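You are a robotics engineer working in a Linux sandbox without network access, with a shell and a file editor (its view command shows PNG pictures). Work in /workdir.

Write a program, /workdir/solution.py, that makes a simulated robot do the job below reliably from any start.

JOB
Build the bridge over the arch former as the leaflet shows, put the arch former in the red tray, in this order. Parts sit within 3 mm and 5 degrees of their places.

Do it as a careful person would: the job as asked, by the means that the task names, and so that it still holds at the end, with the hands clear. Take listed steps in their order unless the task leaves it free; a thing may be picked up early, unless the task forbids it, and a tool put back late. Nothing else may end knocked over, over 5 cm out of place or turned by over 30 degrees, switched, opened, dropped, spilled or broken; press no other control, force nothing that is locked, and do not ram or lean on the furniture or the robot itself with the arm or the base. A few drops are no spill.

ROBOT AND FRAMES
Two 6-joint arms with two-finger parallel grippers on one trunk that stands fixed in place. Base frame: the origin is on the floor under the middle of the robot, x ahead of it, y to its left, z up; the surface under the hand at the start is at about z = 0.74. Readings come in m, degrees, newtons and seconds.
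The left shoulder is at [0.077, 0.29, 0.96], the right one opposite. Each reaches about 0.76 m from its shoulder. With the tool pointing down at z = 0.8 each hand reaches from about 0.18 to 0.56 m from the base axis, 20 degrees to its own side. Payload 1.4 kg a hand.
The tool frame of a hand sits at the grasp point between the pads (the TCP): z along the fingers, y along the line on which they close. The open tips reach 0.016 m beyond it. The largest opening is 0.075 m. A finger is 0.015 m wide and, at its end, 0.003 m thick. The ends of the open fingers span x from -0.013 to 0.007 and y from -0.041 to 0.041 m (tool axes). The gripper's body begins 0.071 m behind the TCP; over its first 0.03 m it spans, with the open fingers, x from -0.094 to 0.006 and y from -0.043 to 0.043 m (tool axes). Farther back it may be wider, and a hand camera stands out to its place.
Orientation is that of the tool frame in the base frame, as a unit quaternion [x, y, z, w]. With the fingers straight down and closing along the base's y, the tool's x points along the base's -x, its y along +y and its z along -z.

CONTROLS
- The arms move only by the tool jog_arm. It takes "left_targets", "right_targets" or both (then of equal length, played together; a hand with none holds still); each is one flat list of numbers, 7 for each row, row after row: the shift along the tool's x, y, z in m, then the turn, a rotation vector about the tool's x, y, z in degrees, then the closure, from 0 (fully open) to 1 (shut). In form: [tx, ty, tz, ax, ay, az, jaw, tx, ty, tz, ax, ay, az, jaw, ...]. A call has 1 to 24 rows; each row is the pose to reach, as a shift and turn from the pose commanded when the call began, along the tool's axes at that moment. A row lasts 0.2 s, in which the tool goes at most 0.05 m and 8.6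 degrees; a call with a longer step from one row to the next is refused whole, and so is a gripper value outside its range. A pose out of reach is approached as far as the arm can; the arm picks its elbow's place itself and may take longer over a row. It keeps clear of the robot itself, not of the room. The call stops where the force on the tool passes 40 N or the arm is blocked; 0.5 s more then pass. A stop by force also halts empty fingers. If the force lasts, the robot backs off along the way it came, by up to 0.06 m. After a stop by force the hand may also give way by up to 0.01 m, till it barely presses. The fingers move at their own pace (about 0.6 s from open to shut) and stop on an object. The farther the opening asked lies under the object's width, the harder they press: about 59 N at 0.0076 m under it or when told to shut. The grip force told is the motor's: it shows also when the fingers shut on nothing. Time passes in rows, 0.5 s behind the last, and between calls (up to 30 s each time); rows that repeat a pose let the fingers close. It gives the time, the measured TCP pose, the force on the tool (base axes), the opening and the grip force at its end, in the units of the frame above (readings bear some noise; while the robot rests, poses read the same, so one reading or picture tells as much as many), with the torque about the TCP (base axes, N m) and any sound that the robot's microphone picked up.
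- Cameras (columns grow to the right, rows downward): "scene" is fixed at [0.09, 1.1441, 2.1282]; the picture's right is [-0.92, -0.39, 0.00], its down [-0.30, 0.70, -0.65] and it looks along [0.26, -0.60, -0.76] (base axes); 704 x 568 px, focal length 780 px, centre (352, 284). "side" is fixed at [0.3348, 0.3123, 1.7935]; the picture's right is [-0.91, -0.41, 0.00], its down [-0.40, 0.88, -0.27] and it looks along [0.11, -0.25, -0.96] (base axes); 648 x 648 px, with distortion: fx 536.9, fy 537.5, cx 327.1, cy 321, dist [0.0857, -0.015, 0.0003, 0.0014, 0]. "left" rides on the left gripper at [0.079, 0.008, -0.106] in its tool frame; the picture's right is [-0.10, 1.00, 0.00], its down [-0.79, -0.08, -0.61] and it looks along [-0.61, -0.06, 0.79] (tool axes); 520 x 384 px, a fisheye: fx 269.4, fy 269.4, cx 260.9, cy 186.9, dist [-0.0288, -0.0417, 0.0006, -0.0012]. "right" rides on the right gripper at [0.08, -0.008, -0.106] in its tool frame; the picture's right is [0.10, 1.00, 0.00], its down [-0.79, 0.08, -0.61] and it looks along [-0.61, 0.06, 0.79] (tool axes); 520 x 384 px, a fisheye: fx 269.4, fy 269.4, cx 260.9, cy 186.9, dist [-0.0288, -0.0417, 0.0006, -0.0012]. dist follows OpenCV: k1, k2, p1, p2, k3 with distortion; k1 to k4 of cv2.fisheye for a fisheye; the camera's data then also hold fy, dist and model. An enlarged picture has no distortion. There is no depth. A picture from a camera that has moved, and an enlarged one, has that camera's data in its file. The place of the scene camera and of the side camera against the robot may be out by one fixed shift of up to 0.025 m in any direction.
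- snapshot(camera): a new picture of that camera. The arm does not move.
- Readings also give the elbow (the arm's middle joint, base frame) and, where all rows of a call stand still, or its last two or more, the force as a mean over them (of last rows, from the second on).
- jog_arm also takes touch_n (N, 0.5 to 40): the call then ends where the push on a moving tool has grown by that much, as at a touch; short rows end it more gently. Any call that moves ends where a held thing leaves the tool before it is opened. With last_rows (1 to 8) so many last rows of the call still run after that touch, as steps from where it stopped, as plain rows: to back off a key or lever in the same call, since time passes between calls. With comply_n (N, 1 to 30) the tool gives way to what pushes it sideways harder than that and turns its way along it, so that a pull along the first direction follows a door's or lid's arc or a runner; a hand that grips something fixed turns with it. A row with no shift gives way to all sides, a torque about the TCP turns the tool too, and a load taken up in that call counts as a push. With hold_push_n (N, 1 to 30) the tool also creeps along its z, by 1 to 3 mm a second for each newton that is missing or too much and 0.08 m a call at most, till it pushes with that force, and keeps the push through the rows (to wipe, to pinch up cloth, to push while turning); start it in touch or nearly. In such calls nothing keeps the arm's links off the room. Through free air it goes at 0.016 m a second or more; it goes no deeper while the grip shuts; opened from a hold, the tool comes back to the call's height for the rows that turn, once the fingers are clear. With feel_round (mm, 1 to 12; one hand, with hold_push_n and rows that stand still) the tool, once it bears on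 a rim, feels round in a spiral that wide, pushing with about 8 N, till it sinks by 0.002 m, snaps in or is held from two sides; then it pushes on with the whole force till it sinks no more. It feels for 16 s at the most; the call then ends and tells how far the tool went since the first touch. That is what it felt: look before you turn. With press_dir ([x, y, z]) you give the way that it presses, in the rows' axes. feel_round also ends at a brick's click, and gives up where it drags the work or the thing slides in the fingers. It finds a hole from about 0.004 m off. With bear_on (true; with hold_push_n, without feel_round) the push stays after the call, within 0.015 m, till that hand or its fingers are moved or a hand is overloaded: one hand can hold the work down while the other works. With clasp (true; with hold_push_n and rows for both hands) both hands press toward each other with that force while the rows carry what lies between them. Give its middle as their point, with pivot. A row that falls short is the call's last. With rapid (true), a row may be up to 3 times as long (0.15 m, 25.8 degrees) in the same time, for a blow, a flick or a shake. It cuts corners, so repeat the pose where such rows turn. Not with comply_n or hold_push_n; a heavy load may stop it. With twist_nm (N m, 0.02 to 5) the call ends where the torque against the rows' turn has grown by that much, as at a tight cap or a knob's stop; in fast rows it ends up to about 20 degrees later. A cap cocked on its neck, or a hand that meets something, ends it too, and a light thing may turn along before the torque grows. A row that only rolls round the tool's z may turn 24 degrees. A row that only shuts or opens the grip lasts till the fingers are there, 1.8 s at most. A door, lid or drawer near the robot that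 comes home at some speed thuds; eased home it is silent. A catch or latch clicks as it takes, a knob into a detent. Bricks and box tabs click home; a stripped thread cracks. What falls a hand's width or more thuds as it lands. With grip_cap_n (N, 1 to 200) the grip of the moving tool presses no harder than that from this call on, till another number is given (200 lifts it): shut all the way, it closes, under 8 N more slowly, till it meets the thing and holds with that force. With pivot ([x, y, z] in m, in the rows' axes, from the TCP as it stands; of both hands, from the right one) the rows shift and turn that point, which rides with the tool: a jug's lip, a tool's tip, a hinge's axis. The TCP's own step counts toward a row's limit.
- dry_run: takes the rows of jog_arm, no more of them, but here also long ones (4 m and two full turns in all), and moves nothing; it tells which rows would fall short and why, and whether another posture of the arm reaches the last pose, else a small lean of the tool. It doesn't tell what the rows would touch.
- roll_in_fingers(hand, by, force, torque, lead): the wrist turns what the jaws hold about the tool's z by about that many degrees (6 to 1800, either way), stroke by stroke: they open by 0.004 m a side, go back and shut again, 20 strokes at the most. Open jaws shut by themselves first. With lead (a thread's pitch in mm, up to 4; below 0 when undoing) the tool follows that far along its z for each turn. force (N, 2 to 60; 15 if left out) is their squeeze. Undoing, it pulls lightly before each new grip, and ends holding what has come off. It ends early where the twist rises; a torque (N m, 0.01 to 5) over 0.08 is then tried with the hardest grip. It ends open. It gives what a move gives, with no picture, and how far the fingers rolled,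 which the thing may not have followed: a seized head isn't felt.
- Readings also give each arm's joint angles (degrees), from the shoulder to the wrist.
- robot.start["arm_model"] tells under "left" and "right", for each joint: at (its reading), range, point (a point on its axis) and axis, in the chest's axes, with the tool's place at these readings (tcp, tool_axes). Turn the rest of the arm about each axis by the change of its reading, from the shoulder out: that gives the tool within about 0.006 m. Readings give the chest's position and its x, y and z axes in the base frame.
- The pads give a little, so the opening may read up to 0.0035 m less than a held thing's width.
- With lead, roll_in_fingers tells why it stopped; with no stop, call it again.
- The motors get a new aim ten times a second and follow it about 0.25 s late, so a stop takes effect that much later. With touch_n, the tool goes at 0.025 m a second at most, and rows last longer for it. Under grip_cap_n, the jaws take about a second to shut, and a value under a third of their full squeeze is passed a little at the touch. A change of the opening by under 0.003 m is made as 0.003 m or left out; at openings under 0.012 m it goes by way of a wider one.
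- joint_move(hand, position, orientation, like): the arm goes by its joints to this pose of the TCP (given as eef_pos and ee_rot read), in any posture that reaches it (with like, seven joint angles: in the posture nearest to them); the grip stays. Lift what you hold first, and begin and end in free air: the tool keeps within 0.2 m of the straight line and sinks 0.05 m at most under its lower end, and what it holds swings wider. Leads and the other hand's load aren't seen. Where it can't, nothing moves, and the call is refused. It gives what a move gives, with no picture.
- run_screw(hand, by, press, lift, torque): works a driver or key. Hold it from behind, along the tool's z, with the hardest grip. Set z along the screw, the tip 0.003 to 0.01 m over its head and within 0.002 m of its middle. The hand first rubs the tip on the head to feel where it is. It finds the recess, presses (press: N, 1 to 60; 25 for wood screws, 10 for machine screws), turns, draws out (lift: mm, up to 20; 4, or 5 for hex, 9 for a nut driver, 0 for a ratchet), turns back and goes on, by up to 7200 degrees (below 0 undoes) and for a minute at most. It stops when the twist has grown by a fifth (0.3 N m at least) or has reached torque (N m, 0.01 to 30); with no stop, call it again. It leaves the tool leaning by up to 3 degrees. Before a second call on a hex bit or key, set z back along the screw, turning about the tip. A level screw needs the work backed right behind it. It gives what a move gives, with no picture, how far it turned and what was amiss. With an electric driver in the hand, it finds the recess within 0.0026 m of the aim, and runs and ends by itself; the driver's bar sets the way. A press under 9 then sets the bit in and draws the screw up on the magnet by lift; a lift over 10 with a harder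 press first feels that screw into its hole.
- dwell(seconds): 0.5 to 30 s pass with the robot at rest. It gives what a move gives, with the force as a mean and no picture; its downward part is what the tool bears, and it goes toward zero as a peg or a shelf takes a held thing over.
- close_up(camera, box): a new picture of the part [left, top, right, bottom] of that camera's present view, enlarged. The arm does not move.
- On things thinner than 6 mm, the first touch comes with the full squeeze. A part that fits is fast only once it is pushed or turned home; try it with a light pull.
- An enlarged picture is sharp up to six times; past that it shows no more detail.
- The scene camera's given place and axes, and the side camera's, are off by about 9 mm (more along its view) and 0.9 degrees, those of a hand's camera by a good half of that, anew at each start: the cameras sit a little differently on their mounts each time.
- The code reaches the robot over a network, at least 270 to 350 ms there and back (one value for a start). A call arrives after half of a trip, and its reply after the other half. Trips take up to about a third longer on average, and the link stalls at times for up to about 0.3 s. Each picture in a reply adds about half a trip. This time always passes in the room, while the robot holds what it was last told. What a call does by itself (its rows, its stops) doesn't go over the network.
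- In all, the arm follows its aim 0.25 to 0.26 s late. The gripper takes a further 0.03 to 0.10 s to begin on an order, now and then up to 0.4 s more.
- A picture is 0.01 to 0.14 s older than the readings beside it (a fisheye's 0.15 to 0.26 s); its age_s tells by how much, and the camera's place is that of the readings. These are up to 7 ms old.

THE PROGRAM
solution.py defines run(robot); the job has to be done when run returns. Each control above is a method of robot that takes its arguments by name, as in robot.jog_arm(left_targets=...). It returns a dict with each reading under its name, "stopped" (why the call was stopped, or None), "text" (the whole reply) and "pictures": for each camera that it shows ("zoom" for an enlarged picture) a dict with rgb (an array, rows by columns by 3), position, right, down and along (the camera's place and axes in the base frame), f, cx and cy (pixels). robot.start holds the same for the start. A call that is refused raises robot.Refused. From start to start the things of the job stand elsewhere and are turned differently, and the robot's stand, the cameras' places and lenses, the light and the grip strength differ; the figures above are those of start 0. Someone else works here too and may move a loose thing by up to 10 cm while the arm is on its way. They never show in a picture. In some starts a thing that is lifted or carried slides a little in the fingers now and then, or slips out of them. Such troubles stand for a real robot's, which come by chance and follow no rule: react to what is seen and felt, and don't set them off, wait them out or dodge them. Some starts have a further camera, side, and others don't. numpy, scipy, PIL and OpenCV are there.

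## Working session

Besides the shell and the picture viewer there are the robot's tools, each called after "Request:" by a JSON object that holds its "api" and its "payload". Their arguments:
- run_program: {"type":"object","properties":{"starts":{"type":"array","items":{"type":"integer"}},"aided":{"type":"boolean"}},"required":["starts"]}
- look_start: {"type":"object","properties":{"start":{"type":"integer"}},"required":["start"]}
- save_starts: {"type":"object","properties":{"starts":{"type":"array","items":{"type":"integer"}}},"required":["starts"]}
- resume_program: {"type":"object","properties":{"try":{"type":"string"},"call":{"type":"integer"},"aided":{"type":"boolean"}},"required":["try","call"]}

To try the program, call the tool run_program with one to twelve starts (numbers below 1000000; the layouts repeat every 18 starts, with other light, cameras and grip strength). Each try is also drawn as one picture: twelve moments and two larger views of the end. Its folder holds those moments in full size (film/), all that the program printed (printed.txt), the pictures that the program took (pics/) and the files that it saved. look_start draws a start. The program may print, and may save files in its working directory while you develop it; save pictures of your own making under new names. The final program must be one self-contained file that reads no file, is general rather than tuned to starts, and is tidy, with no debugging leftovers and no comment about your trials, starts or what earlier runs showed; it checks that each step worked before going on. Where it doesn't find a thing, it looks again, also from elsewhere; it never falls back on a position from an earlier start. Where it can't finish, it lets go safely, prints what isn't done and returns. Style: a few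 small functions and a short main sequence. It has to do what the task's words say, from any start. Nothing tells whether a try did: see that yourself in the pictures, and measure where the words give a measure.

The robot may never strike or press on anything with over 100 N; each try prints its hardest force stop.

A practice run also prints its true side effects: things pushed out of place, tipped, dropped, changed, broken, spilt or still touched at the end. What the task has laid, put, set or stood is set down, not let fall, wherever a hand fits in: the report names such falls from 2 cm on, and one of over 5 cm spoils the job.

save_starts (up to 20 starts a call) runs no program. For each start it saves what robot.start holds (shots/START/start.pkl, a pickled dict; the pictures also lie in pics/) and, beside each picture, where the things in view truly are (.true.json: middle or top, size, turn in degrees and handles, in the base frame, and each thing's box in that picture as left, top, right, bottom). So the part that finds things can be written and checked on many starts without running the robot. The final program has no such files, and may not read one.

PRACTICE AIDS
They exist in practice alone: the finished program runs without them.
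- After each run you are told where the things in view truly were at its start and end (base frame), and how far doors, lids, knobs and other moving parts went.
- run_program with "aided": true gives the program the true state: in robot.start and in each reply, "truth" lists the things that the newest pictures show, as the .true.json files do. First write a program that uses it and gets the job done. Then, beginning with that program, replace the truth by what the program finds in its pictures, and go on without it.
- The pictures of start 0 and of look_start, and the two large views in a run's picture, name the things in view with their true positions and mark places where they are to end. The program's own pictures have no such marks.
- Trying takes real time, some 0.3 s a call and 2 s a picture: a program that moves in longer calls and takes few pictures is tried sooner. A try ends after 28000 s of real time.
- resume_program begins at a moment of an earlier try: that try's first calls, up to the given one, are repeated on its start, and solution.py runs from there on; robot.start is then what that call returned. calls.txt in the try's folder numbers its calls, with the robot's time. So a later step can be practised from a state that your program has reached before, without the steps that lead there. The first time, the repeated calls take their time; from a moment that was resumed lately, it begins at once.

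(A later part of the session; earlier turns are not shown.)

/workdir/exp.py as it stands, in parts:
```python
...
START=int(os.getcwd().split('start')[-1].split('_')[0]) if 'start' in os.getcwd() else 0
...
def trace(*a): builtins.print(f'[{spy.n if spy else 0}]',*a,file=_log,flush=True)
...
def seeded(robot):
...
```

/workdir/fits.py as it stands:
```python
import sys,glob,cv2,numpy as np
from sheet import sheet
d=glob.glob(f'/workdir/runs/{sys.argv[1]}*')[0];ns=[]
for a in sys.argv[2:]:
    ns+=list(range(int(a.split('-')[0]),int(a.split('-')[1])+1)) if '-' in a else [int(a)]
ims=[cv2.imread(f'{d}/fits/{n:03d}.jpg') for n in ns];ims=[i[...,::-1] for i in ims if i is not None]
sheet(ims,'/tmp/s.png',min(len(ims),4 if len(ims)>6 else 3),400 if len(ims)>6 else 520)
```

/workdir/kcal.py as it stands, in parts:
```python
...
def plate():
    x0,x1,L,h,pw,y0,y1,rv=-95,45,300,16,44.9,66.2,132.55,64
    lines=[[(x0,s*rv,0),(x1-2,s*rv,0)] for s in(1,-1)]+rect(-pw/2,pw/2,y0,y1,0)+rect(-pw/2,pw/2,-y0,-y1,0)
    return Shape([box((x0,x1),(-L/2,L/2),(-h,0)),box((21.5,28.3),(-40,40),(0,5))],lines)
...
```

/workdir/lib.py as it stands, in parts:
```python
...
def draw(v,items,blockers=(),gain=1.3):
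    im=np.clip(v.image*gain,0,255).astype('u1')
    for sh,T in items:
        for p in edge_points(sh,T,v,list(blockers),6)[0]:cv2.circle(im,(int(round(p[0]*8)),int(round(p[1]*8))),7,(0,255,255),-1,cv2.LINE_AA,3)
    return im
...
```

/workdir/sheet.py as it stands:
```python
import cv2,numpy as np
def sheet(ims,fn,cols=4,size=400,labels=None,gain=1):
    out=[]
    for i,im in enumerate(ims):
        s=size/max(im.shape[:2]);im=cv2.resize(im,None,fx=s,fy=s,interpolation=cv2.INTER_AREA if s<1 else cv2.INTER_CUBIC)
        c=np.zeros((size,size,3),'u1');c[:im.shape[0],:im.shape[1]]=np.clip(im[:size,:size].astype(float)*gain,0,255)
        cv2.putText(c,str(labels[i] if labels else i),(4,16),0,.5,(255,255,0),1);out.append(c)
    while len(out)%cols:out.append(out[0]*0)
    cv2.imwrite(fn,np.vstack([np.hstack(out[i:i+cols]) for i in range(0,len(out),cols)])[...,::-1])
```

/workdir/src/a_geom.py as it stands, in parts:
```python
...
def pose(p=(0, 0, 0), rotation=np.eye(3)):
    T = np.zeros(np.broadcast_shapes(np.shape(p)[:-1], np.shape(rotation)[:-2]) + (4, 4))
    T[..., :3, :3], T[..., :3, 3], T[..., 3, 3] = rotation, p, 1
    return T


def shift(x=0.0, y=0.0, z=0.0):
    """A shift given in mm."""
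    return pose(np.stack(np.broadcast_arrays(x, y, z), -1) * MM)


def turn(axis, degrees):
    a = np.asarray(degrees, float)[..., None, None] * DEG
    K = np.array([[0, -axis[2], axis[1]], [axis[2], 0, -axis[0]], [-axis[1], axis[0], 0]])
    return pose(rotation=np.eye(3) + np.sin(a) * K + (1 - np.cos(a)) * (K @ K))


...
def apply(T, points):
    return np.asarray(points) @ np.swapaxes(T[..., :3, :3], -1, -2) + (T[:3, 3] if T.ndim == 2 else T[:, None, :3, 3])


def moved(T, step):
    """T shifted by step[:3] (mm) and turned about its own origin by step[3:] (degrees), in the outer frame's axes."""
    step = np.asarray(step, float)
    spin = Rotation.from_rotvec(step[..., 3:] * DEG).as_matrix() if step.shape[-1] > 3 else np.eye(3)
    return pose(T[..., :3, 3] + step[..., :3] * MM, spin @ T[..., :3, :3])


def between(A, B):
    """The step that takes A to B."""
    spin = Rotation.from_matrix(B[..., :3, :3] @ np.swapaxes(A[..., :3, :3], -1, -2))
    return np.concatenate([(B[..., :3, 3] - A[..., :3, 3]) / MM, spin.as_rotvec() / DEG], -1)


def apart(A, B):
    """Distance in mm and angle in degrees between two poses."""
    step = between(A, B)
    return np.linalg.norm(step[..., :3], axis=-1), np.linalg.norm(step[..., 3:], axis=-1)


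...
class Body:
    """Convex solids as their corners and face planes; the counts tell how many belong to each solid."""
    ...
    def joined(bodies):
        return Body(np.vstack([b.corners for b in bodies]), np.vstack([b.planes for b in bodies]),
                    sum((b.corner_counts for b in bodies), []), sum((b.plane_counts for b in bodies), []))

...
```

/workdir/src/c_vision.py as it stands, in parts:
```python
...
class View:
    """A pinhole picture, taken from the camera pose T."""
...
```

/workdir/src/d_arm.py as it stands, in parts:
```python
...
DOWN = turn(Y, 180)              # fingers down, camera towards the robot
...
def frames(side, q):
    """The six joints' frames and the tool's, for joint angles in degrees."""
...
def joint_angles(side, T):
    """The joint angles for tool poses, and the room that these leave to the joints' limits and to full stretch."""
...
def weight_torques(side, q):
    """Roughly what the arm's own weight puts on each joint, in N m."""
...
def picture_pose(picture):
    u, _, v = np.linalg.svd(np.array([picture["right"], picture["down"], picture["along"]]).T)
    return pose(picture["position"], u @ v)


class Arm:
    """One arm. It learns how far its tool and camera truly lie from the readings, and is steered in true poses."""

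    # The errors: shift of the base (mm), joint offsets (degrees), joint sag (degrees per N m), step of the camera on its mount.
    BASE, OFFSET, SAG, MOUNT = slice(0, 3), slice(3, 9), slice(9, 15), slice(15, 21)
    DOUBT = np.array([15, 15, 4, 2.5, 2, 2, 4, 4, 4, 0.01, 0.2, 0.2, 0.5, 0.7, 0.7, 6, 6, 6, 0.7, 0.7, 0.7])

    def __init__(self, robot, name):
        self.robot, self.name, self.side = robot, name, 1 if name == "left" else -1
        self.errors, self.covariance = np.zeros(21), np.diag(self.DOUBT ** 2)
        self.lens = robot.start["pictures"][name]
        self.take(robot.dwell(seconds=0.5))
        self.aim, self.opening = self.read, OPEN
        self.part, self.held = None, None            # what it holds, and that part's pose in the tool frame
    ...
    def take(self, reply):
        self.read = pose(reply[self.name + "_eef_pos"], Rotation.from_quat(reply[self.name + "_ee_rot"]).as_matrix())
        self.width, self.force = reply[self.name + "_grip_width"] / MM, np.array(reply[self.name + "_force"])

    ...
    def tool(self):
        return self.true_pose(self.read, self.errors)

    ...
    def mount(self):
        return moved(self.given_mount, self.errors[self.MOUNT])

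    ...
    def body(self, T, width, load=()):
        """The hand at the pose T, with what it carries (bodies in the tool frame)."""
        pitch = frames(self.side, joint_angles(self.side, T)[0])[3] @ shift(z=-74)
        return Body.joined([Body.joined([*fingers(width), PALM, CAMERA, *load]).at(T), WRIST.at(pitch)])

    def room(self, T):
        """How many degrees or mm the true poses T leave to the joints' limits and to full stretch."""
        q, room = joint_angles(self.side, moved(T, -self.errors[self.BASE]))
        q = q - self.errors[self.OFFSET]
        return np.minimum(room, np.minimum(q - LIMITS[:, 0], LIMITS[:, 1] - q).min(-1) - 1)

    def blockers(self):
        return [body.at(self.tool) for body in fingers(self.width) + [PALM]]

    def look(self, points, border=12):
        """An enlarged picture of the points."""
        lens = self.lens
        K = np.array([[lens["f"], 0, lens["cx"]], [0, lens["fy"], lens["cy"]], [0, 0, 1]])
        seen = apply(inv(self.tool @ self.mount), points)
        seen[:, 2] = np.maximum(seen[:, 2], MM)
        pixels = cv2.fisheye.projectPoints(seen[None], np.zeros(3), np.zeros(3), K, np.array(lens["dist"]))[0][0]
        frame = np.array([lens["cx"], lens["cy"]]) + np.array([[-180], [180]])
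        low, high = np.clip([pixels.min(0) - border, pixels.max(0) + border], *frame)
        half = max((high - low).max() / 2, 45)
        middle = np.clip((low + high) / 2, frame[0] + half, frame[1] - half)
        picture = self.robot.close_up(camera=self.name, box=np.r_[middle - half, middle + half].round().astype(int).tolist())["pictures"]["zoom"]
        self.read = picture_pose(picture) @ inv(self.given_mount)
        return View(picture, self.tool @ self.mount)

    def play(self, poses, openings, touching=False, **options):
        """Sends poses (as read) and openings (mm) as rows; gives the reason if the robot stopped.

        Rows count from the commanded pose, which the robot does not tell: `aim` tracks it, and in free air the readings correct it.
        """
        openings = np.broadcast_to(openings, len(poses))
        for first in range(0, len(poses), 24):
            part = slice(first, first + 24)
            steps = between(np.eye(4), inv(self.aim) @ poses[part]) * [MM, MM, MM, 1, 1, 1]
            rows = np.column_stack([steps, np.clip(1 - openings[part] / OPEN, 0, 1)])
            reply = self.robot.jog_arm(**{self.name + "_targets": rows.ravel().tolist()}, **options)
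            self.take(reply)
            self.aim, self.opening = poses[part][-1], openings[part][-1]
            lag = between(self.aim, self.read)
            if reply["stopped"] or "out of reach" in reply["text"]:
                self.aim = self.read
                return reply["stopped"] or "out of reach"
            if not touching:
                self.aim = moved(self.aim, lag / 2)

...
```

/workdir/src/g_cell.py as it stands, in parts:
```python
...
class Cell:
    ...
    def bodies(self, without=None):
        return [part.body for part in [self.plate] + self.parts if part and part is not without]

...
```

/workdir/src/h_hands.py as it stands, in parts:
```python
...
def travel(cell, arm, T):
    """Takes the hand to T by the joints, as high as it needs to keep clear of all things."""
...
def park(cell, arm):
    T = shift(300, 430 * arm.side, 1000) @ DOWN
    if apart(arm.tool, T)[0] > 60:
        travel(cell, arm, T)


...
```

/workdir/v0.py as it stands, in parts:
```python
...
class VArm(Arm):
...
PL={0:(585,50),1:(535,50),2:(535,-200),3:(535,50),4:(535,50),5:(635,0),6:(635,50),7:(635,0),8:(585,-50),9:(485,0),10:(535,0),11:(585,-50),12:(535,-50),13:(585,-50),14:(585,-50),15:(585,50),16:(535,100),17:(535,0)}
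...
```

```bash
cd /workdir; cat > t2.py <<'EOF'
from v0 import *
import glob
d='runs/010_start1/pics/'
fs=sorted(glob.glob(d+'*zoom.json'))
def load(f):
    j=json.load(open(f));j['rgb']=cv2.imread(f[:-4]+'png')[...,::-1];return j
st=pickle.load(open('shots/1/start.pkl','rb'))
a=VArm('left');a.errors=np.array([22.73,3.55,-1.39,-0.1,0.23,0.49,4.43,-1.24,-1.5,0.,-0.04,0.01,0.03,0.27,0.,-0.29,3.03,-0.34,-0.31,-0.36,-0.03])
a.take(st);a.given_mount=inv(a.read)@picture_pose(st['pictures']['left']);a.width=45
P=shift(535,50,756);ims=[]
for f in fs[2:7]+fs[14:]:
    p=load(f);a.read=picture_pose(p)@inv(a.given_mount);v=View(p,a.tool@a.mount)
    F=Fit(SHAPES['plate'],P,v,(8,2),a.blockers());print(f[-13:],round(F.score,2),between(P,F.T),joint_angles(1,a.read)[0]);ims.append(draw(v,[(SHAPES['plate'],F.T)]))
sheet(ims,'/tmp/s.png',5,320)
EOF
python3 t2.py
```

```text
014_zoom.json 0.74 [-0.14 -0.43 -0.23 -0.07 -0.01 -0.07] [35.97 31.55 72.73 63.44 98.63 34.96]
016_zoom.json 0.75 [ 0.54  1.09 -0.18  0.1  -0.06  0.11] [ 32.69  15.58 102.96  35.16 103.93  71.29]
019_zoom.json 0.73 [ 0.13 -1.02  0.19 -0.01 -0.39  0.06] [ 24.88  21.41 108.49  12.93  75.31  95.87]
021_zoom.json 0.72 [-0.15 -0.88  0.89 -0.   -0.06  0.01] [ 46.5   22.24  99.06  31.8  128.6   55.23]
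024_zoom.json 0.72 [ 0.22  0.72 -0.19 -0.03  0.16 -0.  ] [ 32.14  21.12  94.57  36.86  94.24 -35.04]
049_zoom.json 0.64 [ 0.44 -0.2   0.61 -0.06 -0.13 -0.16] [19.08 49.71 59.24 54.26 92.97 10.26]
052_zoom.json 0.63 [ 0.56 -0.07  0.61 -0.05 -0.01 -0.16] [19.08 50.81 57.24 54.95 93.29 10.21]
055_zoom.json 0.61 [ 0.03  0.27  0.57 -0.1  -0.   -0.13] [18.81 51.77 63.6  47.4  93.18  9.63]
060_zoom.json 0.54 [ 0.21 -0.86  1.57 -0.06 -0.2  -0.21] [18.92 51.25 62.3  49.53 93.23  9.77]
062_zoom.json 0.48 [ 7.39 -7.57  4.77 -0.65 -0.32 -0.29] [ 29.62  66.72  30.35  72.07  80.96 -58.32]
```

```bash
cd /workdir; cat kcal2.py; timeout 500 python3 kcal2.py 2>&1 | tail -30
```

```text
from vis0 import *
import pickle,kin0
from kin0 import Rx,Ry,Rz,DOWN
res=pickle.load(open('kcal.pkl','rb'))
def chain(s,q):
    R=Rz(-s*q[0]);p=np.array([.06,.3*s,.96]);P=[p];A=[-s*Z];p=p+R@[.02,0,0]
    P+=[p];A+=[R[:,1]];R=R@Ry(q[1]);p=p+R@[0,0,.264]
    P+=[p];A+=[R[:,1]];R=R@Ry(q[2]-np.pi/2);p=p+R@[.245,0,.06]
    P+=[p];A+=[R[:,1]];R=R@Ry(q[3]-np.pi/2);p=p+R@[0,0,-.074]
    P+=[p];A+=[s*R[:,0]];R=R@Rx(s*(q[4]-np.pi/2));P+=[p];A+=[s*R[:,2]];R=R@Rz(s*q[5])@DOWN
    return np.array(P),np.array(A),pose(p+R@[.044,0,.1663],R)
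def torque(s,q):
    P,A,T=chain(s,q)
    c=[(P[1]+P[2])/2,(P[2]+P[3])/2,P[4],P[4]+.07*T[:3,2]];m=[1.2,1.0,.8,.7];first=[1,2,3,5]
    return np.array([sum(mm*np.cross(cc-P[j],-9.8*Z)@A[j] for cc,mm,f in zip(c,m,first) if j<=f) for j in range(6)])
if __name__=='__main__':
 for mode in(0,1,2):
  print('mode',mode)
  for st in(0,1,9,5):
    rows={h:[a for a in res[st,h] if a[0]>(.6 if st==0 else .74)] for h in('left','right')}
    pre={h:[(kin0.ik(s,a[3][:3,3],a[3][:3,:3])[0],) for a in rows[h]] for h,s in(('left',1),('right',-1))}
    tq={h:[torque(s,q[0]) for q in pre[h]] for h,s in(('left',1),('right',-1))}
    def f(x,show=False):
        o=[]
        for i,(h,s) in enumerate((('left',1),('right',-1))):
            p=x[2+24*i:26+24*i];E=[]
            for a,(q,),t in zip(rows[h],pre[h],tq[h]):
                dq=p[:6]+(p[12:18]*t if mode>0 else 0)+(p[18:24]*np.tanh(t/.05) if mode>1 else 0)
                T=chain(s,q+dq*DEG)[2]@moved(inv(a[3])@a[2],p[6:12]*[MM,MM,MM,DEG,DEG,DEG])
                tcp=inv(a[2])@a[3]
                E.append(between(T@tcp,shift(x[0]*MM,x[1]*MM)@a[1]@tcp)/[MM,MM,MM,DEG,DEG,DEG])
            E=np.array(E);o+=[(E/[1,1,1,.3,.3,.3]).ravel(),p[:6]/2,p[6:9]/4,p[9:12]/.6,p[12:18]/[1,.3,.3,1,1,1],p[18:]/.7]
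            if show:print(st,h,len(E),'rms',E.std(0).round(2),'off',p[:6].round(1),'cam',p[6:12].round(1),'k',p[13:17].round(2),p[22].round(2),x[:2].round(1))
        return np.concatenate(o+[x[:2]/10])
    r=least_squares(f,np.zeros(50),loss='soft_l1');f(r.x,True)
 for k in res: 
    a=res[k][0];print(k,(inv(a[3])@a[2])[:3].ravel())
mode 0
Traceback (most recent call last):
  File "/workdir/kcal2.py", line 35, in <module>
    r=least_squares(f,np.zeros(50),loss='soft_l1');f(r.x,True)
      ^^^^^^^^^^^^^
NameError: name 'least_squares' is not defined
```

```bash
cd /workdir; cat > solution.py <<'EOF'
import sys;sys.path.insert(0,'/workdir')
from exp import *
def run(robot):
    cell=seeded(robot);P=cell.plate.T;rng=np.random.default_rng(START);out=[]
    for a in cell.arms:
        n=0
        while n<26:
            if n%2: R=turn(Y,-rng.uniform(0,15))@turn(X,rng.uniform(-55,55))@turn(Z,rng.choice([-90,90]))
            else: R=turn(Z,rng.uniform(-50,50))@turn(Y,-rng.uniform(0,55))@turn(Z,rng.uniform(-40,40))
            T=P@shift(rng.uniform(-120,20),rng.uniform(-110,110),rng.uniform(100,130))@R@DOWN
            if a.room(T)<1 or a.body(T,75).gap(Body.joined(cell.bodies()+[TABLE,LEAFLET.at(P)]))<20:continue
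            cam=T@a.mount;c=apply(inv(cam),P[:3,3]-.025*X)
            if c[2]<.75*np.linalg.norm(c):continue
            n+=1;travel(cell,a,T)
            v=a.look(apply(P,box((-95,45),(-150,150),[0])*MM))
            f=Fit(SHAPES['plate'],P,v,(8,2),a.blockers())
            trace(a.name,round(f.score,2),between(P,f.T),joint_angles(a.side,a.read)[0])
            out.append((a.name,a.read,a.given_mount,inv(v.T)@f.T,v.T,f.information,f.score,a.errors.copy()))
        park(cell,a)
    pickle.dump(out,open('data.pkl','wb'))
EOF
```

```text
(no output)
```

Request:
{"api": "run_program", "payload": {"starts": [1,0,19,10]}}

```text
start 1: the program ran to its end; ended at 276 s after 143 calls; force stops 0; side effects: none; picture: runs/011_start1/film.png
truly, at the start (base frame, m): abutment block middle [0.347, -0.221, 0.764], turned -14.0 degrees; abutment block middle [0.307, -0.306, 0.764], turned 24.0 degrees; arch stone middle [0.387, -0.024, 0.753], turned -62.0 degrees; arch stone middle [0.388, 0.077, 0.753], turned 10.0 degrees; arch stone middle [0.334, 0.392, 0.753], turned -173.0 degrees; arch stone middle [0.379, 0.325, 0.753], turned 21.0 degrees; arch stone middle [0.608, 0.218, 0.753], turned 175.0 degrees; arch stone middle [0.341, 0.238, 0.753], turned -147.0 degrees; keystone middle [0.536, 0.415, 0.753], turned 86.0 degrees; bridge pier middle [0.396, -0.142, 0.772], turned 23.0 degrees; bridge pier middle [0.46, -0.125, 0.772], turned 9.0 degrees; road deck middle [0.316, 0.033, 0.749], turned -91.0 degrees; model lamp post middle [0.417, -0.263, 0.77], turned 70.0 degrees; arch former middle [0.533, 0.114, 0.786], turned -10.0 degrees; red tray top [0.54, -0.285, 0.744], turned -90.0 degrees; red tray middle [0.54, -0.285, 0.752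], turned -90.0 degrees
truly, at the end (base frame, m): abutment block middle [0.347, -0.221, 0.764], turned -14.0 degrees; abutment block middle [0.307, -0.306, 0.764], turned 24.0 degrees; arch stone middle [0.387, -0.024, 0.753], turned -62.0 degrees; arch stone middle [0.388, 0.077, 0.753], turned 10.0 degrees; arch stone middle [0.334, 0.392, 0.753], turned -173.0 degrees; arch stone middle [0.379, 0.325, 0.753], turned 21.0 degrees; arch stone middle [0.608, 0.218, 0.753], turned 175.0 degrees; arch stone middle [0.341, 0.238, 0.753], turned -147.0 degrees; keystone middle [0.536, 0.415, 0.753], turned 86.0 degrees; bridge pier middle [0.396, -0.142, 0.772], turned 23.0 degrees; bridge pier middle [0.46, -0.125, 0.772], turned 9.0 degrees; road deck middle [0.316, 0.033, 0.749], turned -91.0 degrees; model lamp post middle [0.417, -0.263, 0.77], turned 70.0 degrees; arch former middle [0.533, 0.114, 0.786], turned -10.0 degrees; red tray top [0.54, -0.285, 0.744], turned -90.0 degrees; red tray middle [0.54, -0.285, 0.752], turned -90.0 degrees

start 0: the program ran to its end; ended at 300 s after 145 calls; force stops 0; side effects: none; picture: runs/011_start0/film.png
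truly, at the start (base frame, m): abutment block middle [0.388, -0.18, 0.764], turned 25.0 degrees; abutment block middle [0.43, -0.383, 0.764], turned -35.0 degrees; arch stone middle [0.386, 0.244, 0.753], turned -57.0 degrees; arch stone middle [0.429, 0.312, 0.753], turned -131.0 degrees; arch stone middle [0.332, 0.369, 0.753], turned -120.0 degrees; arch stone middle [0.371, 0.506, 0.753], turned -178.0 degrees; arch stone middle [0.618, 0.242, 0.753], turned 16.0 degrees; arch stone middle [0.525, 0.444, 0.753], turned 131.0 degrees; keystone middle [0.531, 0.32, 0.753], turned -64.0 degrees; bridge pier middle [0.597, -0.127, 0.772], turned 142.0 degrees; bridge pier middle [0.437, -0.256, 0.772], turned -99.0 degrees; road deck middle [0.377, 0.026, 0.749], turned 96.0 degrees; model lamp post middle [0.518, -0.144, 0.77], turned -129.0 degrees; arch former middle [0.525, 0.012, 0.786], turned 170.0 degrees; red tray top [0.59, -0.285, 0.744], turned -90.0 degrees; red tray middle [0.59, -0.285, 0.752], turned -90.0 degrees
truly, at the end (base frame, m): abutment block middle [0.388, -0.18, 0.764], turned 25.0 degrees; abutment block middle [0.43, -0.383, 0.764], turned -35.0 degrees; arch stone middle [0.386, 0.244, 0.753], turned -57.0 degrees; arch stone middle [0.429, 0.312, 0.753], turned -131.0 degrees; arch stone middle [0.332, 0.369, 0.753], turned -120.0 degrees; arch stone middle [0.371, 0.506, 0.753], turned -178.0 degrees; arch stone middle [0.618, 0.242, 0.753], turned 16.0 degrees; arch stone middle [0.525, 0.444, 0.753], turned 131.0 degrees; keystone middle [0.531, 0.32, 0.753], turned -64.0 degrees; bridge pier middle [0.597, -0.127, 0.772], turned 142.0 degrees; bridge pier middle [0.437, -0.256, 0.772], turned -99.0 degrees; road deck middle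 [0.377, 0.026, 0.749], turned 96.0 degrees; model lamp post middle [0.518, -0.144, 0.77], turned -129.0 degrees; arch former middle [0.525, 0.012, 0.786], turned 170.0 degrees; red tray top [0.59, -0.285, 0.744], turned -90.0 degrees; red tray middle [0.59, -0.285, 0.752], turned -90.0 degrees

start 19: the program ran to its end; ended at 298 s after 144 calls; force stops 0; side effects: none; picture: runs/011_start19/film.png
truly, at the start (base frame, m): abutment block middle [0.347, -0.221, 0.764], turned -14.0 degrees; abutment block middle [0.307, -0.306, 0.764], turned 24.0 degrees; arch stone middle [0.387, -0.024, 0.753], turned -62.0 degrees; arch stone middle [0.388, 0.077, 0.753], turned 10.0 degrees; arch stone middle [0.334, 0.392, 0.753], turned -173.0 degrees; arch stone middle [0.379, 0.325, 0.753], turned 21.0 degrees; arch stone middle [0.608, 0.218, 0.753], turned 175.0 degrees; arch stone middle [0.341, 0.238, 0.753], turned -147.0 degrees; keystone middle [0.536, 0.415, 0.753], turned 86.0 degrees; bridge pier middle [0.396, -0.142, 0.772], turned 23.0 degrees; bridge pier middle [0.46, -0.125, 0.772], turned 9.0 degrees; road deck middle [0.316, 0.033, 0.749], turned -91.0 degrees; model lamp post middle [0.417, -0.263, 0.77], turned 70.0 degrees; arch former middle [0.533, 0.114, 0.786], turned -10.0 degrees; red tray top [0.54, -0.285, 0.744], turned -90.0 degrees; red tray middle [0.54, -0.285, 0.752], turned -90.0 degrees
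truly, at the end (base frame, m): abutment block middle [0.347, -0.221, 0.764], turned -14.0 degrees; abutment block middle [0.307, -0.306, 0.764], turned 24.0 degrees; arch stone middle [0.387, -0.024, 0.753], turned -62.0 degrees; arch stone middle [0.388, 0.077, 0.753], turned 10.0 degrees; arch stone middle [0.334, 0.392, 0.753], turned -173.0 degrees; arch stone middle [0.379, 0.325, 0.753], turned 21.0 degrees; arch stone middle [0.608, 0.218, 0.753], turned 175.0 degrees; arch stone middle [0.341, 0.238, 0.753], turned -147.0 degrees; keystone middle [0.536, 0.415, 0.753], turned 86.0 degrees; bridge pier middle [0.396, -0.142, 0.772], turned 23.0 degrees; bridge pier middle [0.46, -0.125, 0.772], turned 9.0 degrees; road deck middle [0.316, 0.033, 0.749], turned -91.0 degrees; model lamp post middle [0.417, -0.263, 0.77], turned 70.0 degrees; arch former middle [0.533, 0.114, 0.786], turned -10.0 degrees; red tray top [0.54, -0.285, 0.744], turned -90.0 degrees; red tray middle [0.54, -0.285, 0.752], turned -90.0 degrees

start 10: the program ran to its end; ended at 287 s after 143 calls; force stops 0; side effects: none; picture: runs/011_start10/film.png
truly, at the start (base frame, m): abutment block middle [0.307, -0.256, 0.764], turned -8.0 degrees; abutment block middle [0.296, -0.382, 0.764], turned 113.0 degrees; arch stone middle [0.481, 0.377, 0.753], turned -151.0 degrees; arch stone middle [0.442, 0.224, 0.753], turned -96.0 degrees; arch stone middle [0.395, 0.307, 0.753], turned -134.0 degrees; arch stone middle [0.55, 0.328, 0.753], turned 134.0 degrees; arch stone middle [0.294, 0.216, 0.753], turned -8.0 degrees; arch stone middle [0.313, 0.439, 0.753], turned 175.0 degrees; keystone middle [0.449, 0.499, 0.753], turned 101.0 degrees; bridge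 pier middle [0.64, -0.172, 0.772], turned -14.0 degrees; bridge pier middle [0.404, -0.193, 0.772], turned 135.0 degrees; road deck middle [0.365, 0.016, 0.749], turned -108.0 degrees; model lamp post middle [0.373, -0.439, 0.77], turned 52.0 degrees; arch former middle [0.596, 0.11, 0.783], turned -74.0 degrees; red tray top [0.54, -0.335, 0.744], turned -90.0 degrees; red tray middle [0.54, -0.335, 0.752], turned -90.0 degrees
truly, at the end (base frame, m): abutment block middle [0.307, -0.256, 0.764], turned -8.0 degrees; abutment block middle [0.296, -0.382, 0.764], turned 113.0 degrees; arch stone middle [0.481, 0.377, 0.753], turned -151.0 degrees; arch stone middle [0.442, 0.224, 0.753], turned -96.0 degrees; arch stone middle [0.395, 0.307, 0.753], turned -134.0 degrees; arch stone middle [0.55, 0.328, 0.753], turned 134.0 degrees; arch stone middle [0.294, 0.216, 0.753], turned -8.0 degrees; arch stone middle [0.313, 0.439, 0.753], turned 175.0 degrees; keystone middle [0.449, 0.499, 0.753], turned 101.0 degrees; bridge pier middle [0.64, -0.172, 0.772], turned -14.0 degrees; bridge pier middle [0.404, -0.193, 0.772], turned 135.0 degrees; road deck middle [0.365, 0.016, 0.749], turned -108.0 degrees; model lamp post middle [0.373, -0.439, 0.77], turned 52.0 degrees; arch former middle [0.596, 0.11, 0.783], turned -74.0 degrees; red tray top [0.54, -0.335, 0.744], turned -90.0 degrees; red tray middle [0.54, -0.335, 0.752], turned -90.0 degrees
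```

```bash
cd /workdir; grep '\] left' runs/011_start1/log.txt | cut -c1-120; cat > k3.py <<'EOF'
from v0 import *
from scipy.optimize import least_squares
def load(run,name):
    D=[d for d in pickle.load(open(f'runs/{run}/data.pkl','rb')) if d[0]==name and d[6]>.5]
    return D
def fit(D,side,P,mode):
    read=np.array([d[1] for d in D]);gm=D[0][2];meas=np.array([P@inv(d[3]) for d in D]) # true camera
    q=joint_angles(side,read)[0];tq=weight_torques(side,q);F0=frames(side,q)[-1]
    def res(x):
        b=q+x[3:9]+x[9:15]*tq+x[21:27]*np.tanh(tq/.1)*(mode&1>0)+(x[27:33]*(q-q.mean(0))/100 if mode&2 else 0)
        T=moved(read@inv(F0)@frames(side,b)[-1],x[:3])
        cam=T@moved(gm,x[15:21])
        return between(cam@inv(gm),meas@inv(gm))
    pr=np.r_[15,15,4,2.5,2,2,4,4,4,.01,.2,.2,.5,.7,.7,1,1,1,.7,.7,.7,[.7]*6,[2]*6]
    x0=np.zeros(33);x0[15:21]=D[0][7][15:21]
    r=least_squares(lambda x:np.r_[(res(x)/[.6,.6,.6,.15,.15,.15]).ravel(),(x-x0)/pr],x0,loss='soft_l1')
    return r.x,res(r.x),q
if __name__=='__main__':
  for s in(1,0,19,10):
    for name,side in(('left',1),('right',-1)):
        D=load(f'011_start{s}',name);P=shift(*PL[s%18],756)
        raw=np.array([between(P,d[4]@d[3]) for d in D]);print(s,name,len(D),'raw rms',np.sqrt((raw**2).mean(0)),'max',abs(raw).max(0))
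        for mode in(0,1,2):
            x,r,q=fit(D,side,P,mode);print('   ',mode,r.std(0),x[:9].round(1),x[10:15].round(2),x[21:27].round(2) if mode&1 else x[27:].round(1))
EOF
python3 k3.py
```

```text
[39] left 0.72 [-0.91  0.8  -0.74  0.27 -0.02  0.05] [ 33.43  24.14  98.11  43.28 111.54  69.88]
[41] left 0.68 [-0.85  1.08 -1.29  0.01  0.06 -0.03] [ 23.53  21.7  102.33  44.31  95.65 114.67]
[43] left 0.73 [ 0.46 -0.8   1.47  0.08 -0.31  0.03] [ 42.28  52.49  49.41  69.6  101.03  96.4 ]
[45] left 0.64 [-0.5   1.79  0.56  0.03  0.53  0.2 ] [ 40.71  43.73  76.56  57.17 113.23 -45.18]
[47] left 0.75 [-0.56 -0.62  0.86 -0.15 -0.04 -0.01] [33.97 42.03 72.32 59.45 94.53 94.27]
[49] left 0.62 [-2.71 -0.58  0.74  0.17  0.45 -0.33] [ 37.03  55.57  49.82  77.31 103.55 -50.1 ]
[51] left 0.71 [-1.07 -1.73  1.8  -0.11 -0.15 -0.15] [ 44.6   42.23  73.7   45.15 127.05  37.26]
[53] left 0.63 [ 1.73 -0.29  1.93 -0.19 -0.14 -0.13] [ 30.97  60.53  37.77  76.94 101.13 -57.28]
[55] left 0.66 [-1.26 -2.32  2.64 -0.24 -0.16 -0.06] [ 49.77  39.84  84.09  19.93 132.93  63.55]
[57] left 0.68 [-1.77 -2.76 -1.34 -0.13 -0.05 -0.31] [  7.22  36.42  99.23  29.98  51.52 100.75]
[59] left 0.73 [-0.85 -0.97  1.05  0.04 -0.1  -0.11] [34.8  41.63 73.36 57.53 97.44 89.41]
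[61] left 0.56 [-1.44 -1.78  0.41 -0.27  0.2  -0.26] [ 19.11  31.12  93.69  34.94  84.2  110.1 ]
[63] left 0.75 [-0.63  0.86 -0.86  0.19 -0.01  0.04] [ 18.48  17.75 107.83  27.91  90.68  36.43]
[65] left 0.63 [-3.   -2.39 -0.65 -0.15  0.14 -0.47] [ 22.48  31.77  88.49  53.78  90.78 113.64]
[67] left 0.64 [-1.81 -1.19 -1.97  0.11  0.13 -0.29] [ 23.5    8.   138.81 -21.17  87.45 -40.92]
[69] left 0.63 [-2.07 -0.82  0.27  0.07  0.25 -0.35] [ 33.9   45.16  67.12  64.    98.6  -54.69]
[71] left 0.59 [-1.58 -0.73  0.4  -0.02 -0.04 -0.3 ] [ 36.72  26.78 101.26  33.01 129.42  76.87]
[73] left 0.7 [-0.48 -0.99 -0.2  -0.13 -0.38  0.05] [ 14.28  42.58  85.81  36.5   58.36 108.31]
[75] left 0.74 [-1.97 -1.43 -0.06  0.2  -0.07 -0.28] [27.83 33.89 85.6  53.07 99.34 75.53]
[77] left 0.63 [-1.84 -1.13  0.66 -0.02  0.22 -0.3 ] [ 38.32  49.39  64.05  61.61 106.48 -49.19]
[79] left 0.75 [-0.17 -1.02  1.26 -0.29  0.03 -0.05] [37.87 56.66 45.27 72.24 91.91 -5.82]
[81] left 0.7 [-1.95  0.59 -1.3  -0.02  0.29 -0.07] [ 29.13  15.77 115.84  22.7   79.91 -59.65]
[83] left 0.69 [-0.04  1.33 -0.53  0.14  0.02  0.17] [ 28.96   2.94 137.9  -13.1  100.71   3.22]
[85] left 0.83 [-1.38 -0.79 -0.74  0.09  0.34 -0.04] [ 13.31  25.87 115.65  19.54  50.61 108.97]
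[87] left 0.72 [-1.01 -2.02  1.24 -0.05  0.01 -0.01] [ 48.57  27.07 102.59   9.41 112.72  -6.63]
[89] left 0.65 [-0.42 -0.12  0.52 -0.19  0.1  -0.09] [ 37.4   43.82  65.88  58.2   96.25 -51.41]
1 left 26 raw rms [1.46 1.36 1.15 0.15 0.22 0.21] max [3.   2.76 2.64 0.29 0.53 0.47]
    0 [0.75 0.82 0.64 0.14 0.14 0.18] [23.7  4.  -3.1 -0.1 -0.8 -0.4  4.5 -1.2 -1.3] [0.04 0.17 0.31 0.55 0.  ] [0. 0. 0. 0. 0. 0.]
    1 [0.71 0.86 0.66 0.12 0.13 0.17] [23.8  4.1 -3.1 -0.1 -0.7 -0.2  4.4 -1.2 -1.3] [ 0.05  0.15  0.25 -0.25 -0.  ] [ 0.   -0.09 -0.03  0.18  0.21  0.  ]
    2 [0.74 0.81 0.62 0.14 0.14 0.18] [23.9  3.9 -2.7 -0.1 -1.3  0.2  4.3 -1.2 -1.3] [0.09 0.08 0.53 0.13 0.  ] [ 0.  -0.7 -0.2  0.2 -0.3 -0. ]
1 right 26 raw rms [1.4  1.49 1.3  0.28 0.24 0.27] max [3.82 3.37 2.79 0.65 0.73 0.54]
    0 [0.63 0.77 0.87 0.15 0.15 0.25] [ 4.5  4.6  1.  -0.  -0.4  0.3 -0.7  1.2 -3.5] [ 0.03  0.08  0.25 -0.1  -0.  ] [0. 0. 0. 0. 0. 0.]
    1 [0.62 0.77 0.87 0.15 0.15 0.25] [ 4.5  4.6  1.  -0.  -0.3  0.2 -0.7  1.2 -3.5] [ 0.03  0.08  0.23 -0.3  -0.  ] [-0.   -0.04  0.03  0.08  0.06  0.  ]
    2 [0.61 0.79 0.88 0.15 0.14 0.23] [ 5.3  4.9 -0.7 -0.  -1.5  1.1 -0.5  1.2 -3.5] [ 0.09 -0.04  0.26  0.03 -0.  ] [ 0.5 -0.5 -0.1 -0.2  0.2 -0.2]
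0 left 26 raw rms [1.   1.27 0.75 0.22 0.36 0.16] max [2.38 2.27 2.45 0.52 0.89 0.4 ]
    0 [0.55 0.82 0.82 0.15 0.29 0.14] [ 1.2  0.9  0.9  0.3 -0.5  0.3 -1.   0.7  1.2] [ 0.03 -0.01  0.39  1.05  0.  ] [0. 0. 0. 0. 0. 0.]
    1 [0.6  0.82 0.79 0.16 0.28 0.14] [ 1.3  0.9  0.9  0.3 -0.5  0.4 -1.1  0.7  1.2] [ 0.03 -0.02  0.37  0.47 -0.  ] [-0.   -0.05  0.05  0.12  0.13  0.  ]
    2 [0.55 0.81 0.79 0.15 0.29 0.14] [ 0.9  1.2  1.6  0.3  0.2  0.1 -1.1  0.7  1.3] [-0.03  0.    0.63  0.22  0.  ] [-0.1  0.8  0.3  0.5 -0.6 -0. ]
0 right 26 raw rms [1.43 1.05 1.66 0.16 0.15 0.25] max [2.6  1.89 5.24 0.43 0.45 0.47]
    0 [0.56 0.73 0.79 0.1  0.13 0.22] [ 4.8 -4.   0.2 -0.7  0.2 -0.3 -0.5 -2.2 -1.1] [-0.03  0.17  0.13 -0.09 -0.  ] [0. 0. 0. 0. 0. 0.]
    1 [0.55 0.72 0.79 0.1  0.13 0.22] [ 4.8 -4.1  0.3 -0.7  0.3 -0.3 -0.5 -2.2 -1.1] [-0.03  0.16  0.13  0.17  0.  ] [ 0.    0.03 -0.04 -0.03 -0.07  0.  ]
    2 [0.57 0.7  0.68 0.09 0.12 0.22] [ 6.1 -3.4 -0.4 -0.6 -1.   0.9 -0.7 -2.2 -1.1] [ 0.04  0.07  0.    0.18 -0.  ] [ 0.4 -1.7 -1.1 -0.6  0.2  0.1]
19 left 25 raw rms [3.12 2.13 2.45 0.23 0.45 0.24] max [13.15  4.31 10.5   0.68  1.45  0.48]
    0 [1.59 1.15 1.62 0.18 0.42 0.19] [23.9  2.6 -5.4 -0.3 -1.   0.2  5.  -1.2 -1.9] [ 0.07 -0.04  0.51  0.32  0.  ] [0. 0. 0. 0. 0. 0.]
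    1 [1.59 1.17 1.59 0.2  0.42 0.19] [23.7  2.6 -4.8 -0.3 -0.8  0.3  4.8 -1.2 -1.9] [ 0.06 -0.06  0.38  0.2   0.  ] [-0.   -0.09  0.04  0.2   0.02  0.  ]
    2 [1.55 1.09 1.58 0.19 0.42 0.18] [24.8  2.3 -4.4 -0.3  0.7  0.4  4.6 -1.2 -1.9] [-0.11  0.04  0.37 -0.58  0.  ] [-0.2  1.1 -0.9 -0.6 -0.8 -0. ]
19 right 26 raw rms [1.14 1.78 1.76 0.29 0.17 0.19] max [2.23 4.01 3.93 1.15 0.46 0.38]
    0 [0.73 0.85 1.21 0.24 0.12 0.18] [ 5.4  3.3 -1.9  0.  -1.2  0.8 -0.2  1.1 -3.3] [ 0.07 -0.08  0.44 -0.21 -0.  ] [0. 0. 0. 0. 0. 0.]
    1 [0.73 0.84 1.22 0.23 0.13 0.17] [ 5.5  3.4 -1.9  0.  -1.1  0.7 -0.1  1.1 -3.3] [ 0.07 -0.07  0.46 -0.65  0.  ] [-0.   -0.12  0.08 -0.01  0.15  0.  ]
    2 [0.74 0.88 1.13 0.22 0.11 0.18] [ 6.4  3.8 -2.1  0.1  1.2  0.8 -0.2  1.1 -3.3] [-0.17  0.03  0.11  0.14 -0.  ] [ 0.3  1.9 -0.9 -1.   0.4 -0.1]
10 left 26 raw rms [1.13 1.52 1.1  0.22 0.17 0.18] max [2.34 3.06 2.78 0.74 0.58 0.36]
    0 [0.61 0.82 0.9  0.13 0.17 0.16] [-5.7 -2.4 -1.  -0.8 -0.8 -0.5 -2.2 -1.7 -4.2] [0.06 0.15 0.18 0.2  0.  ] [0. 0. 0. 0. 0. 0.]
    1 [0.6  0.81 0.9  0.13 0.17 0.16] [-5.6 -2.4 -0.9 -0.8 -0.7 -0.4 -2.2 -1.7 -4.2] [ 0.06  0.16  0.15 -0.13 -0.  ] [-0.   -0.09 -0.05  0.03  0.09  0.  ]
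    2 [0.63 0.77 0.83 0.13 0.17 0.15] [-5.  -2.7  0.1 -0.8 -0.6  0.5 -2.6 -1.7 -4.2] [ 0.04  0.09 -0.05 -0.06  0.  ] [-0.3 -1.2 -1.2 -0.9 -0.2  0. ]
10 right 26 raw rms [1.58 1.6  0.92 0.1  0.16 0.21] max [3.32 3.06 2.55 0.26 0.41 0.43]
    0 [0.58 0.74 0.63 0.07 0.11 0.14] [ 3.2 -1.8 -1.8 -0.4 -0.8 -0.1 -0.2 -1.2  0.4] [0.05 0.03 0.39 0.21 0.  ] [0. 0. 0. 0. 0. 0.]
    1 [0.57 0.74 0.63 0.07 0.11 0.14] [ 3.2 -1.9 -1.7 -0.4 -0.7 -0.1 -0.3 -1.2  0.4] [ 0.05  0.03  0.36  0.15 -0.  ] [ 0.   -0.08 -0.01  0.09  0.02  0.  ]
    2 [0.56 0.68 0.63 0.07 0.11 0.13] [ 2.9 -1.8 -1.4 -0.4  0.1 -0.3 -0.3 -1.1  0.4] [-0.02  0.07  0.24  0.05 -0.  ] [-0.7  0.2 -0.4 -0.3 -0.2  0. ]
```

```bash
cd /workdir; grep '\] left' runs/011_start19/log.txt | cut -c1-120; grep -c STOP runs/011*/log.txt; sed -n 36,92p runs/011_start19/calls.txt | awk '{printf "%s:%s ", $1,$2}'
```

```text
[39] left 0.63 [-0.62 -0.77  1.54 -0.07  0.    0.26] [ 51.56  21.34 113.98  -1.79 123.52  14.43]
[41] left 0.73 [-1.21 -0.76 -0.07  0.04 -0.01 -0.11] [ 14.33  34.8  101.26  21.11  53.73 109.3 ]
[44] left 0.71 [-2.53 -2.37 -0.03 -0.1  -0.02 -0.28] [ 29.62  13.57 119.53  14.58  83.4  -45.3 ]
[46] left 0.74 [-1.35 -0.39  0.06 -0.2  -0.05 -0.14] [ 45.07  33.53  87.93  46.36 104.55 -43.76]
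[48] left 0.59 [ 0.06  1.06  1.44 -0.03 -0.27  0.26] [ 34.76  17.61 115.65   5.25 122.07  12.97]
[50] left 0.62 [-2.98 -2.5  -0.11 -0.12  0.39 -0.3 ] [ 37.6   37.94  81.1   54.42  92.47 -50.64]
[52] left 0.62 [-1.75 -0.49  1.15  0.    0.11 -0.23] [ 43.05  37.85  85.53  52.27 136.62  68.63]
[54] left 0.58 [-0.35 -2.06 -0.3  -0.68 -0.45  0.09] [ 26.84  45.46  66.07  45.49  76.61 -60.75]
[56] left 0.71 [-1.45 -2.44  0.57 -0.12 -0.08 -0.19] [ 32.72  16.34 114.43   9.54  86.64 -10.93]
[58] left 0.58 [-1.79  1.06 -0.63 -0.15 -0.01 -0.22] [ 23.04  37.02  78.82  55.92  91.58 114.13]
[60] left 0.72 [ 1.42 -4.31  3.04 -0.02 -0.06 -0.23] [ 41.38  60.39  38.93  66.15 104.6   42.53]
[62] left 0.63 [ 0.41 -1.3   1.2   0.02 -1.45 -0.  ] [ 19.52  52.99  54.7   62.36  81.23 111.28]
[64] left 0.75 [ 1.45 -2.53  2.18 -0.05 -0.12 -0.15] [ 37.91  57.29  44.46  64.94 105.52  50.77]
[66] left 0.74 [-2.42 -1.38  2.43 -0.21  0.18 -0.43] [ 52.16  59.1   48.34  76.69 114.59 -31.7 ]
[68] left 0.75 [-0.83  0.57 -0.05  0.05  0.1  -0.01] [ 30.32  30.25  91.62  45.64 101.42  75.81]
[70] left 0.71 [-4.28 -0.91  1.27 -0.08  0.59 -0.48] [ 46.61  51.93  65.56  68.7  118.9  -35.39]
[72] left 0.73 [-0.41 -2.06  1.09 -0.15 -0.12 -0.14] [27.98 37.77 76.14 43.66 88.16 -0.11]
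[74] left 0.62 [-2.   -0.08 -0.74 -0.07  0.12 -0.13] [  5.35  27.71 105.02  29.89  64.02  97.25]
[76] left 0.71 [-0.92 -1.05 -0.11  0.19 -0.11 -0.1 ] [ 29.98  21.9  104.78  26.71 101.51  48.86]
[78] left 0.72 [-0.17 -3.56 -0.58 -0.61 -0.26  0.05] [ 27.27  43.08  76.81  26.6   65.99 -58.8 ]
[80] left 0.76 [ 0.21 -3.03  1.92 -0.03 -0.08 -0.16] [ 39.75  50.58  55.28  52.75 103.98  64.54]
[82] left 0.73 [-2.41 -2.45  1.11 -0.18  0.05 -0.4 ] [ 43.88  34.85  86.03  48.29 101.26 -44.61]
[84] left 0.21 [ -3.51 -10.46  -0.62  -0.24  -1.92   1.05] [ 23.3   66.04  23.47  72.57 100.37  53.52]
[86] left 0.67 [-13.15   2.46 -10.5    0.45   1.4   -0.27] [ 28.32  16.56 112.63  25.06  74.64 -59.08]
[88] left 0.77 [ 0.01 -3.12  1.78 -0.03 -0.08 -0.25] [ 35.75  54.3   51.54  63.99 102.7   56.57]
[90] left 0.69 [-1.59 -2.93 -0.71 -0.18 -0.1  -0.39] [ 2.78 39.81 95.   29.35 41.97 95.47]
runs/011_start0/log.txt:0
runs/011_start1/log.txt:0
runs/011_start10/log.txt:0
runs/011_start19/log.txt:0
36:53.7 37:57.8 38:62.1 39:62.7 40:68.2 41:68.6 42:74.8 43:75.9 44:76.2 45:78.2 46:78.5 47:82.3 48:82.6 49:86.4 50:86.7 51:91.3 52:91.7 53:96.4 54:96.8 55:99.4 56:99.7 57:104.9 58:105.2 59:109.1 60:109.4 61:113.3 62:113.6 63:117.1 64:117.5 65:121.7 66:122.0 67:126.9 68:127.3 69:132.3 70:132.7 71:136.0 72:136.3 73:141.0 74:141.3 75:144.9 76:145.3 77:149.6 78:150.0 79:154.5 80:154.8 81:159.3 82:159.7 83:164.4 84:164.8 85:169.4 86:169.8 87:174.4 88:174.7 89:178.4 90:178.7 91:183.1 92:187.3 
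```

```bash
cd /workdir
python3 - <<'EOF'
p='/workdir/src/d_arm.py';s=open(p).read()
s=s.replace('''        picture = self.robot.close_up(camera=self.name, box=np.r_[middle - half, middle + half].round().astype(int).tolist())["pictures"]["zoom"]
        self.read = picture_pose(picture) @ inv(self.given_mount)
''','''        part = np.r_[middle - half, middle + half].round().astype(int).tolist()
        for _ in range(4):       # a picture lags behind its readings, so it only counts once the arm is at rest
            picture = self.robot.close_up(camera=self.name, box=part)["pictures"]["zoom"]
            before, self.read = self.read, picture_pose(picture) @ inv(self.given_mount)
            if max(apart(before, self.read) * np.array([1, 3])) < 0.5:
                break
            trace("restless", between(before, self.read))
''')
s=s.replace("DOUBT = np.array([15, 15, 4,","DOUBT = np.array([25, 25, 10,")
s=s.replace('''            if not touching:
                self.aim = moved(self.aim, lag / 2)''','''            if max(abs(lag * [1, 1, 1, 3, 3, 3])) > 2.5:
                trace("LAG", lag, len(poses), joint_angles(self.side, self.aim)[0].round())
            if not touching:
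                self.aim = moved(self.aim, lag / 2)''')
open(p,'w').write(s)
EOF
cat > solution.py <<'EOF'
import sys;sys.path.insert(0,'/workdir')
from exp import *
def viewpoint(arm,target,lean,yaw=0,distance=330):
    R=turn(Z,yaw)@turn(Y,-lean)@DOWN
    sight=R[:3,:3]@[-np.sin(18*DEG),0,np.cos(18*DEG)]
    return pose(target-sight*distance*MM)@R@pose(-arm.mount[:3,3])
def run(robot):
    cell=seeded(robot);P=cell.plate.T;out=[]
    def shot(a,target,T,tag):
        travel(cell,a,T);trace(tag,a.name,'room',a.room(T),between(T,a.tool))
        v=a.look(apply(a.tool@a.mount,box((-1,1),(-1,1),[1])))
        out.append((tag,a.name,dict(rgb=v.image.astype('u1'),f=v.f,cx=v.centre[0],cy=v.centre[1]),v.T,a.tool,a.width,a.read@a.given_mount,a.read))
    for a in cell.arms:
        t=np.array([.53,-.04,.74]);shot(a,t,viewpoint(a,t,15,-10*a.side,420),'plate')
        for dx,dy,lean in((-200,130,0),(-20,130,15),(-20,390,15),(-200,390,0)):
            t=apply(P,np.array([dx,dy*a.side,-16])*MM);shot(a,t,viewpoint(a,t,lean),'survey')
        park(cell,a)
    pickle.dump(out,open('data.pkl','wb'))
    sheet([o[2]['rgb'] for o in out],'sheet0.png',5,380)
EOF
```

```text
(no output)
```

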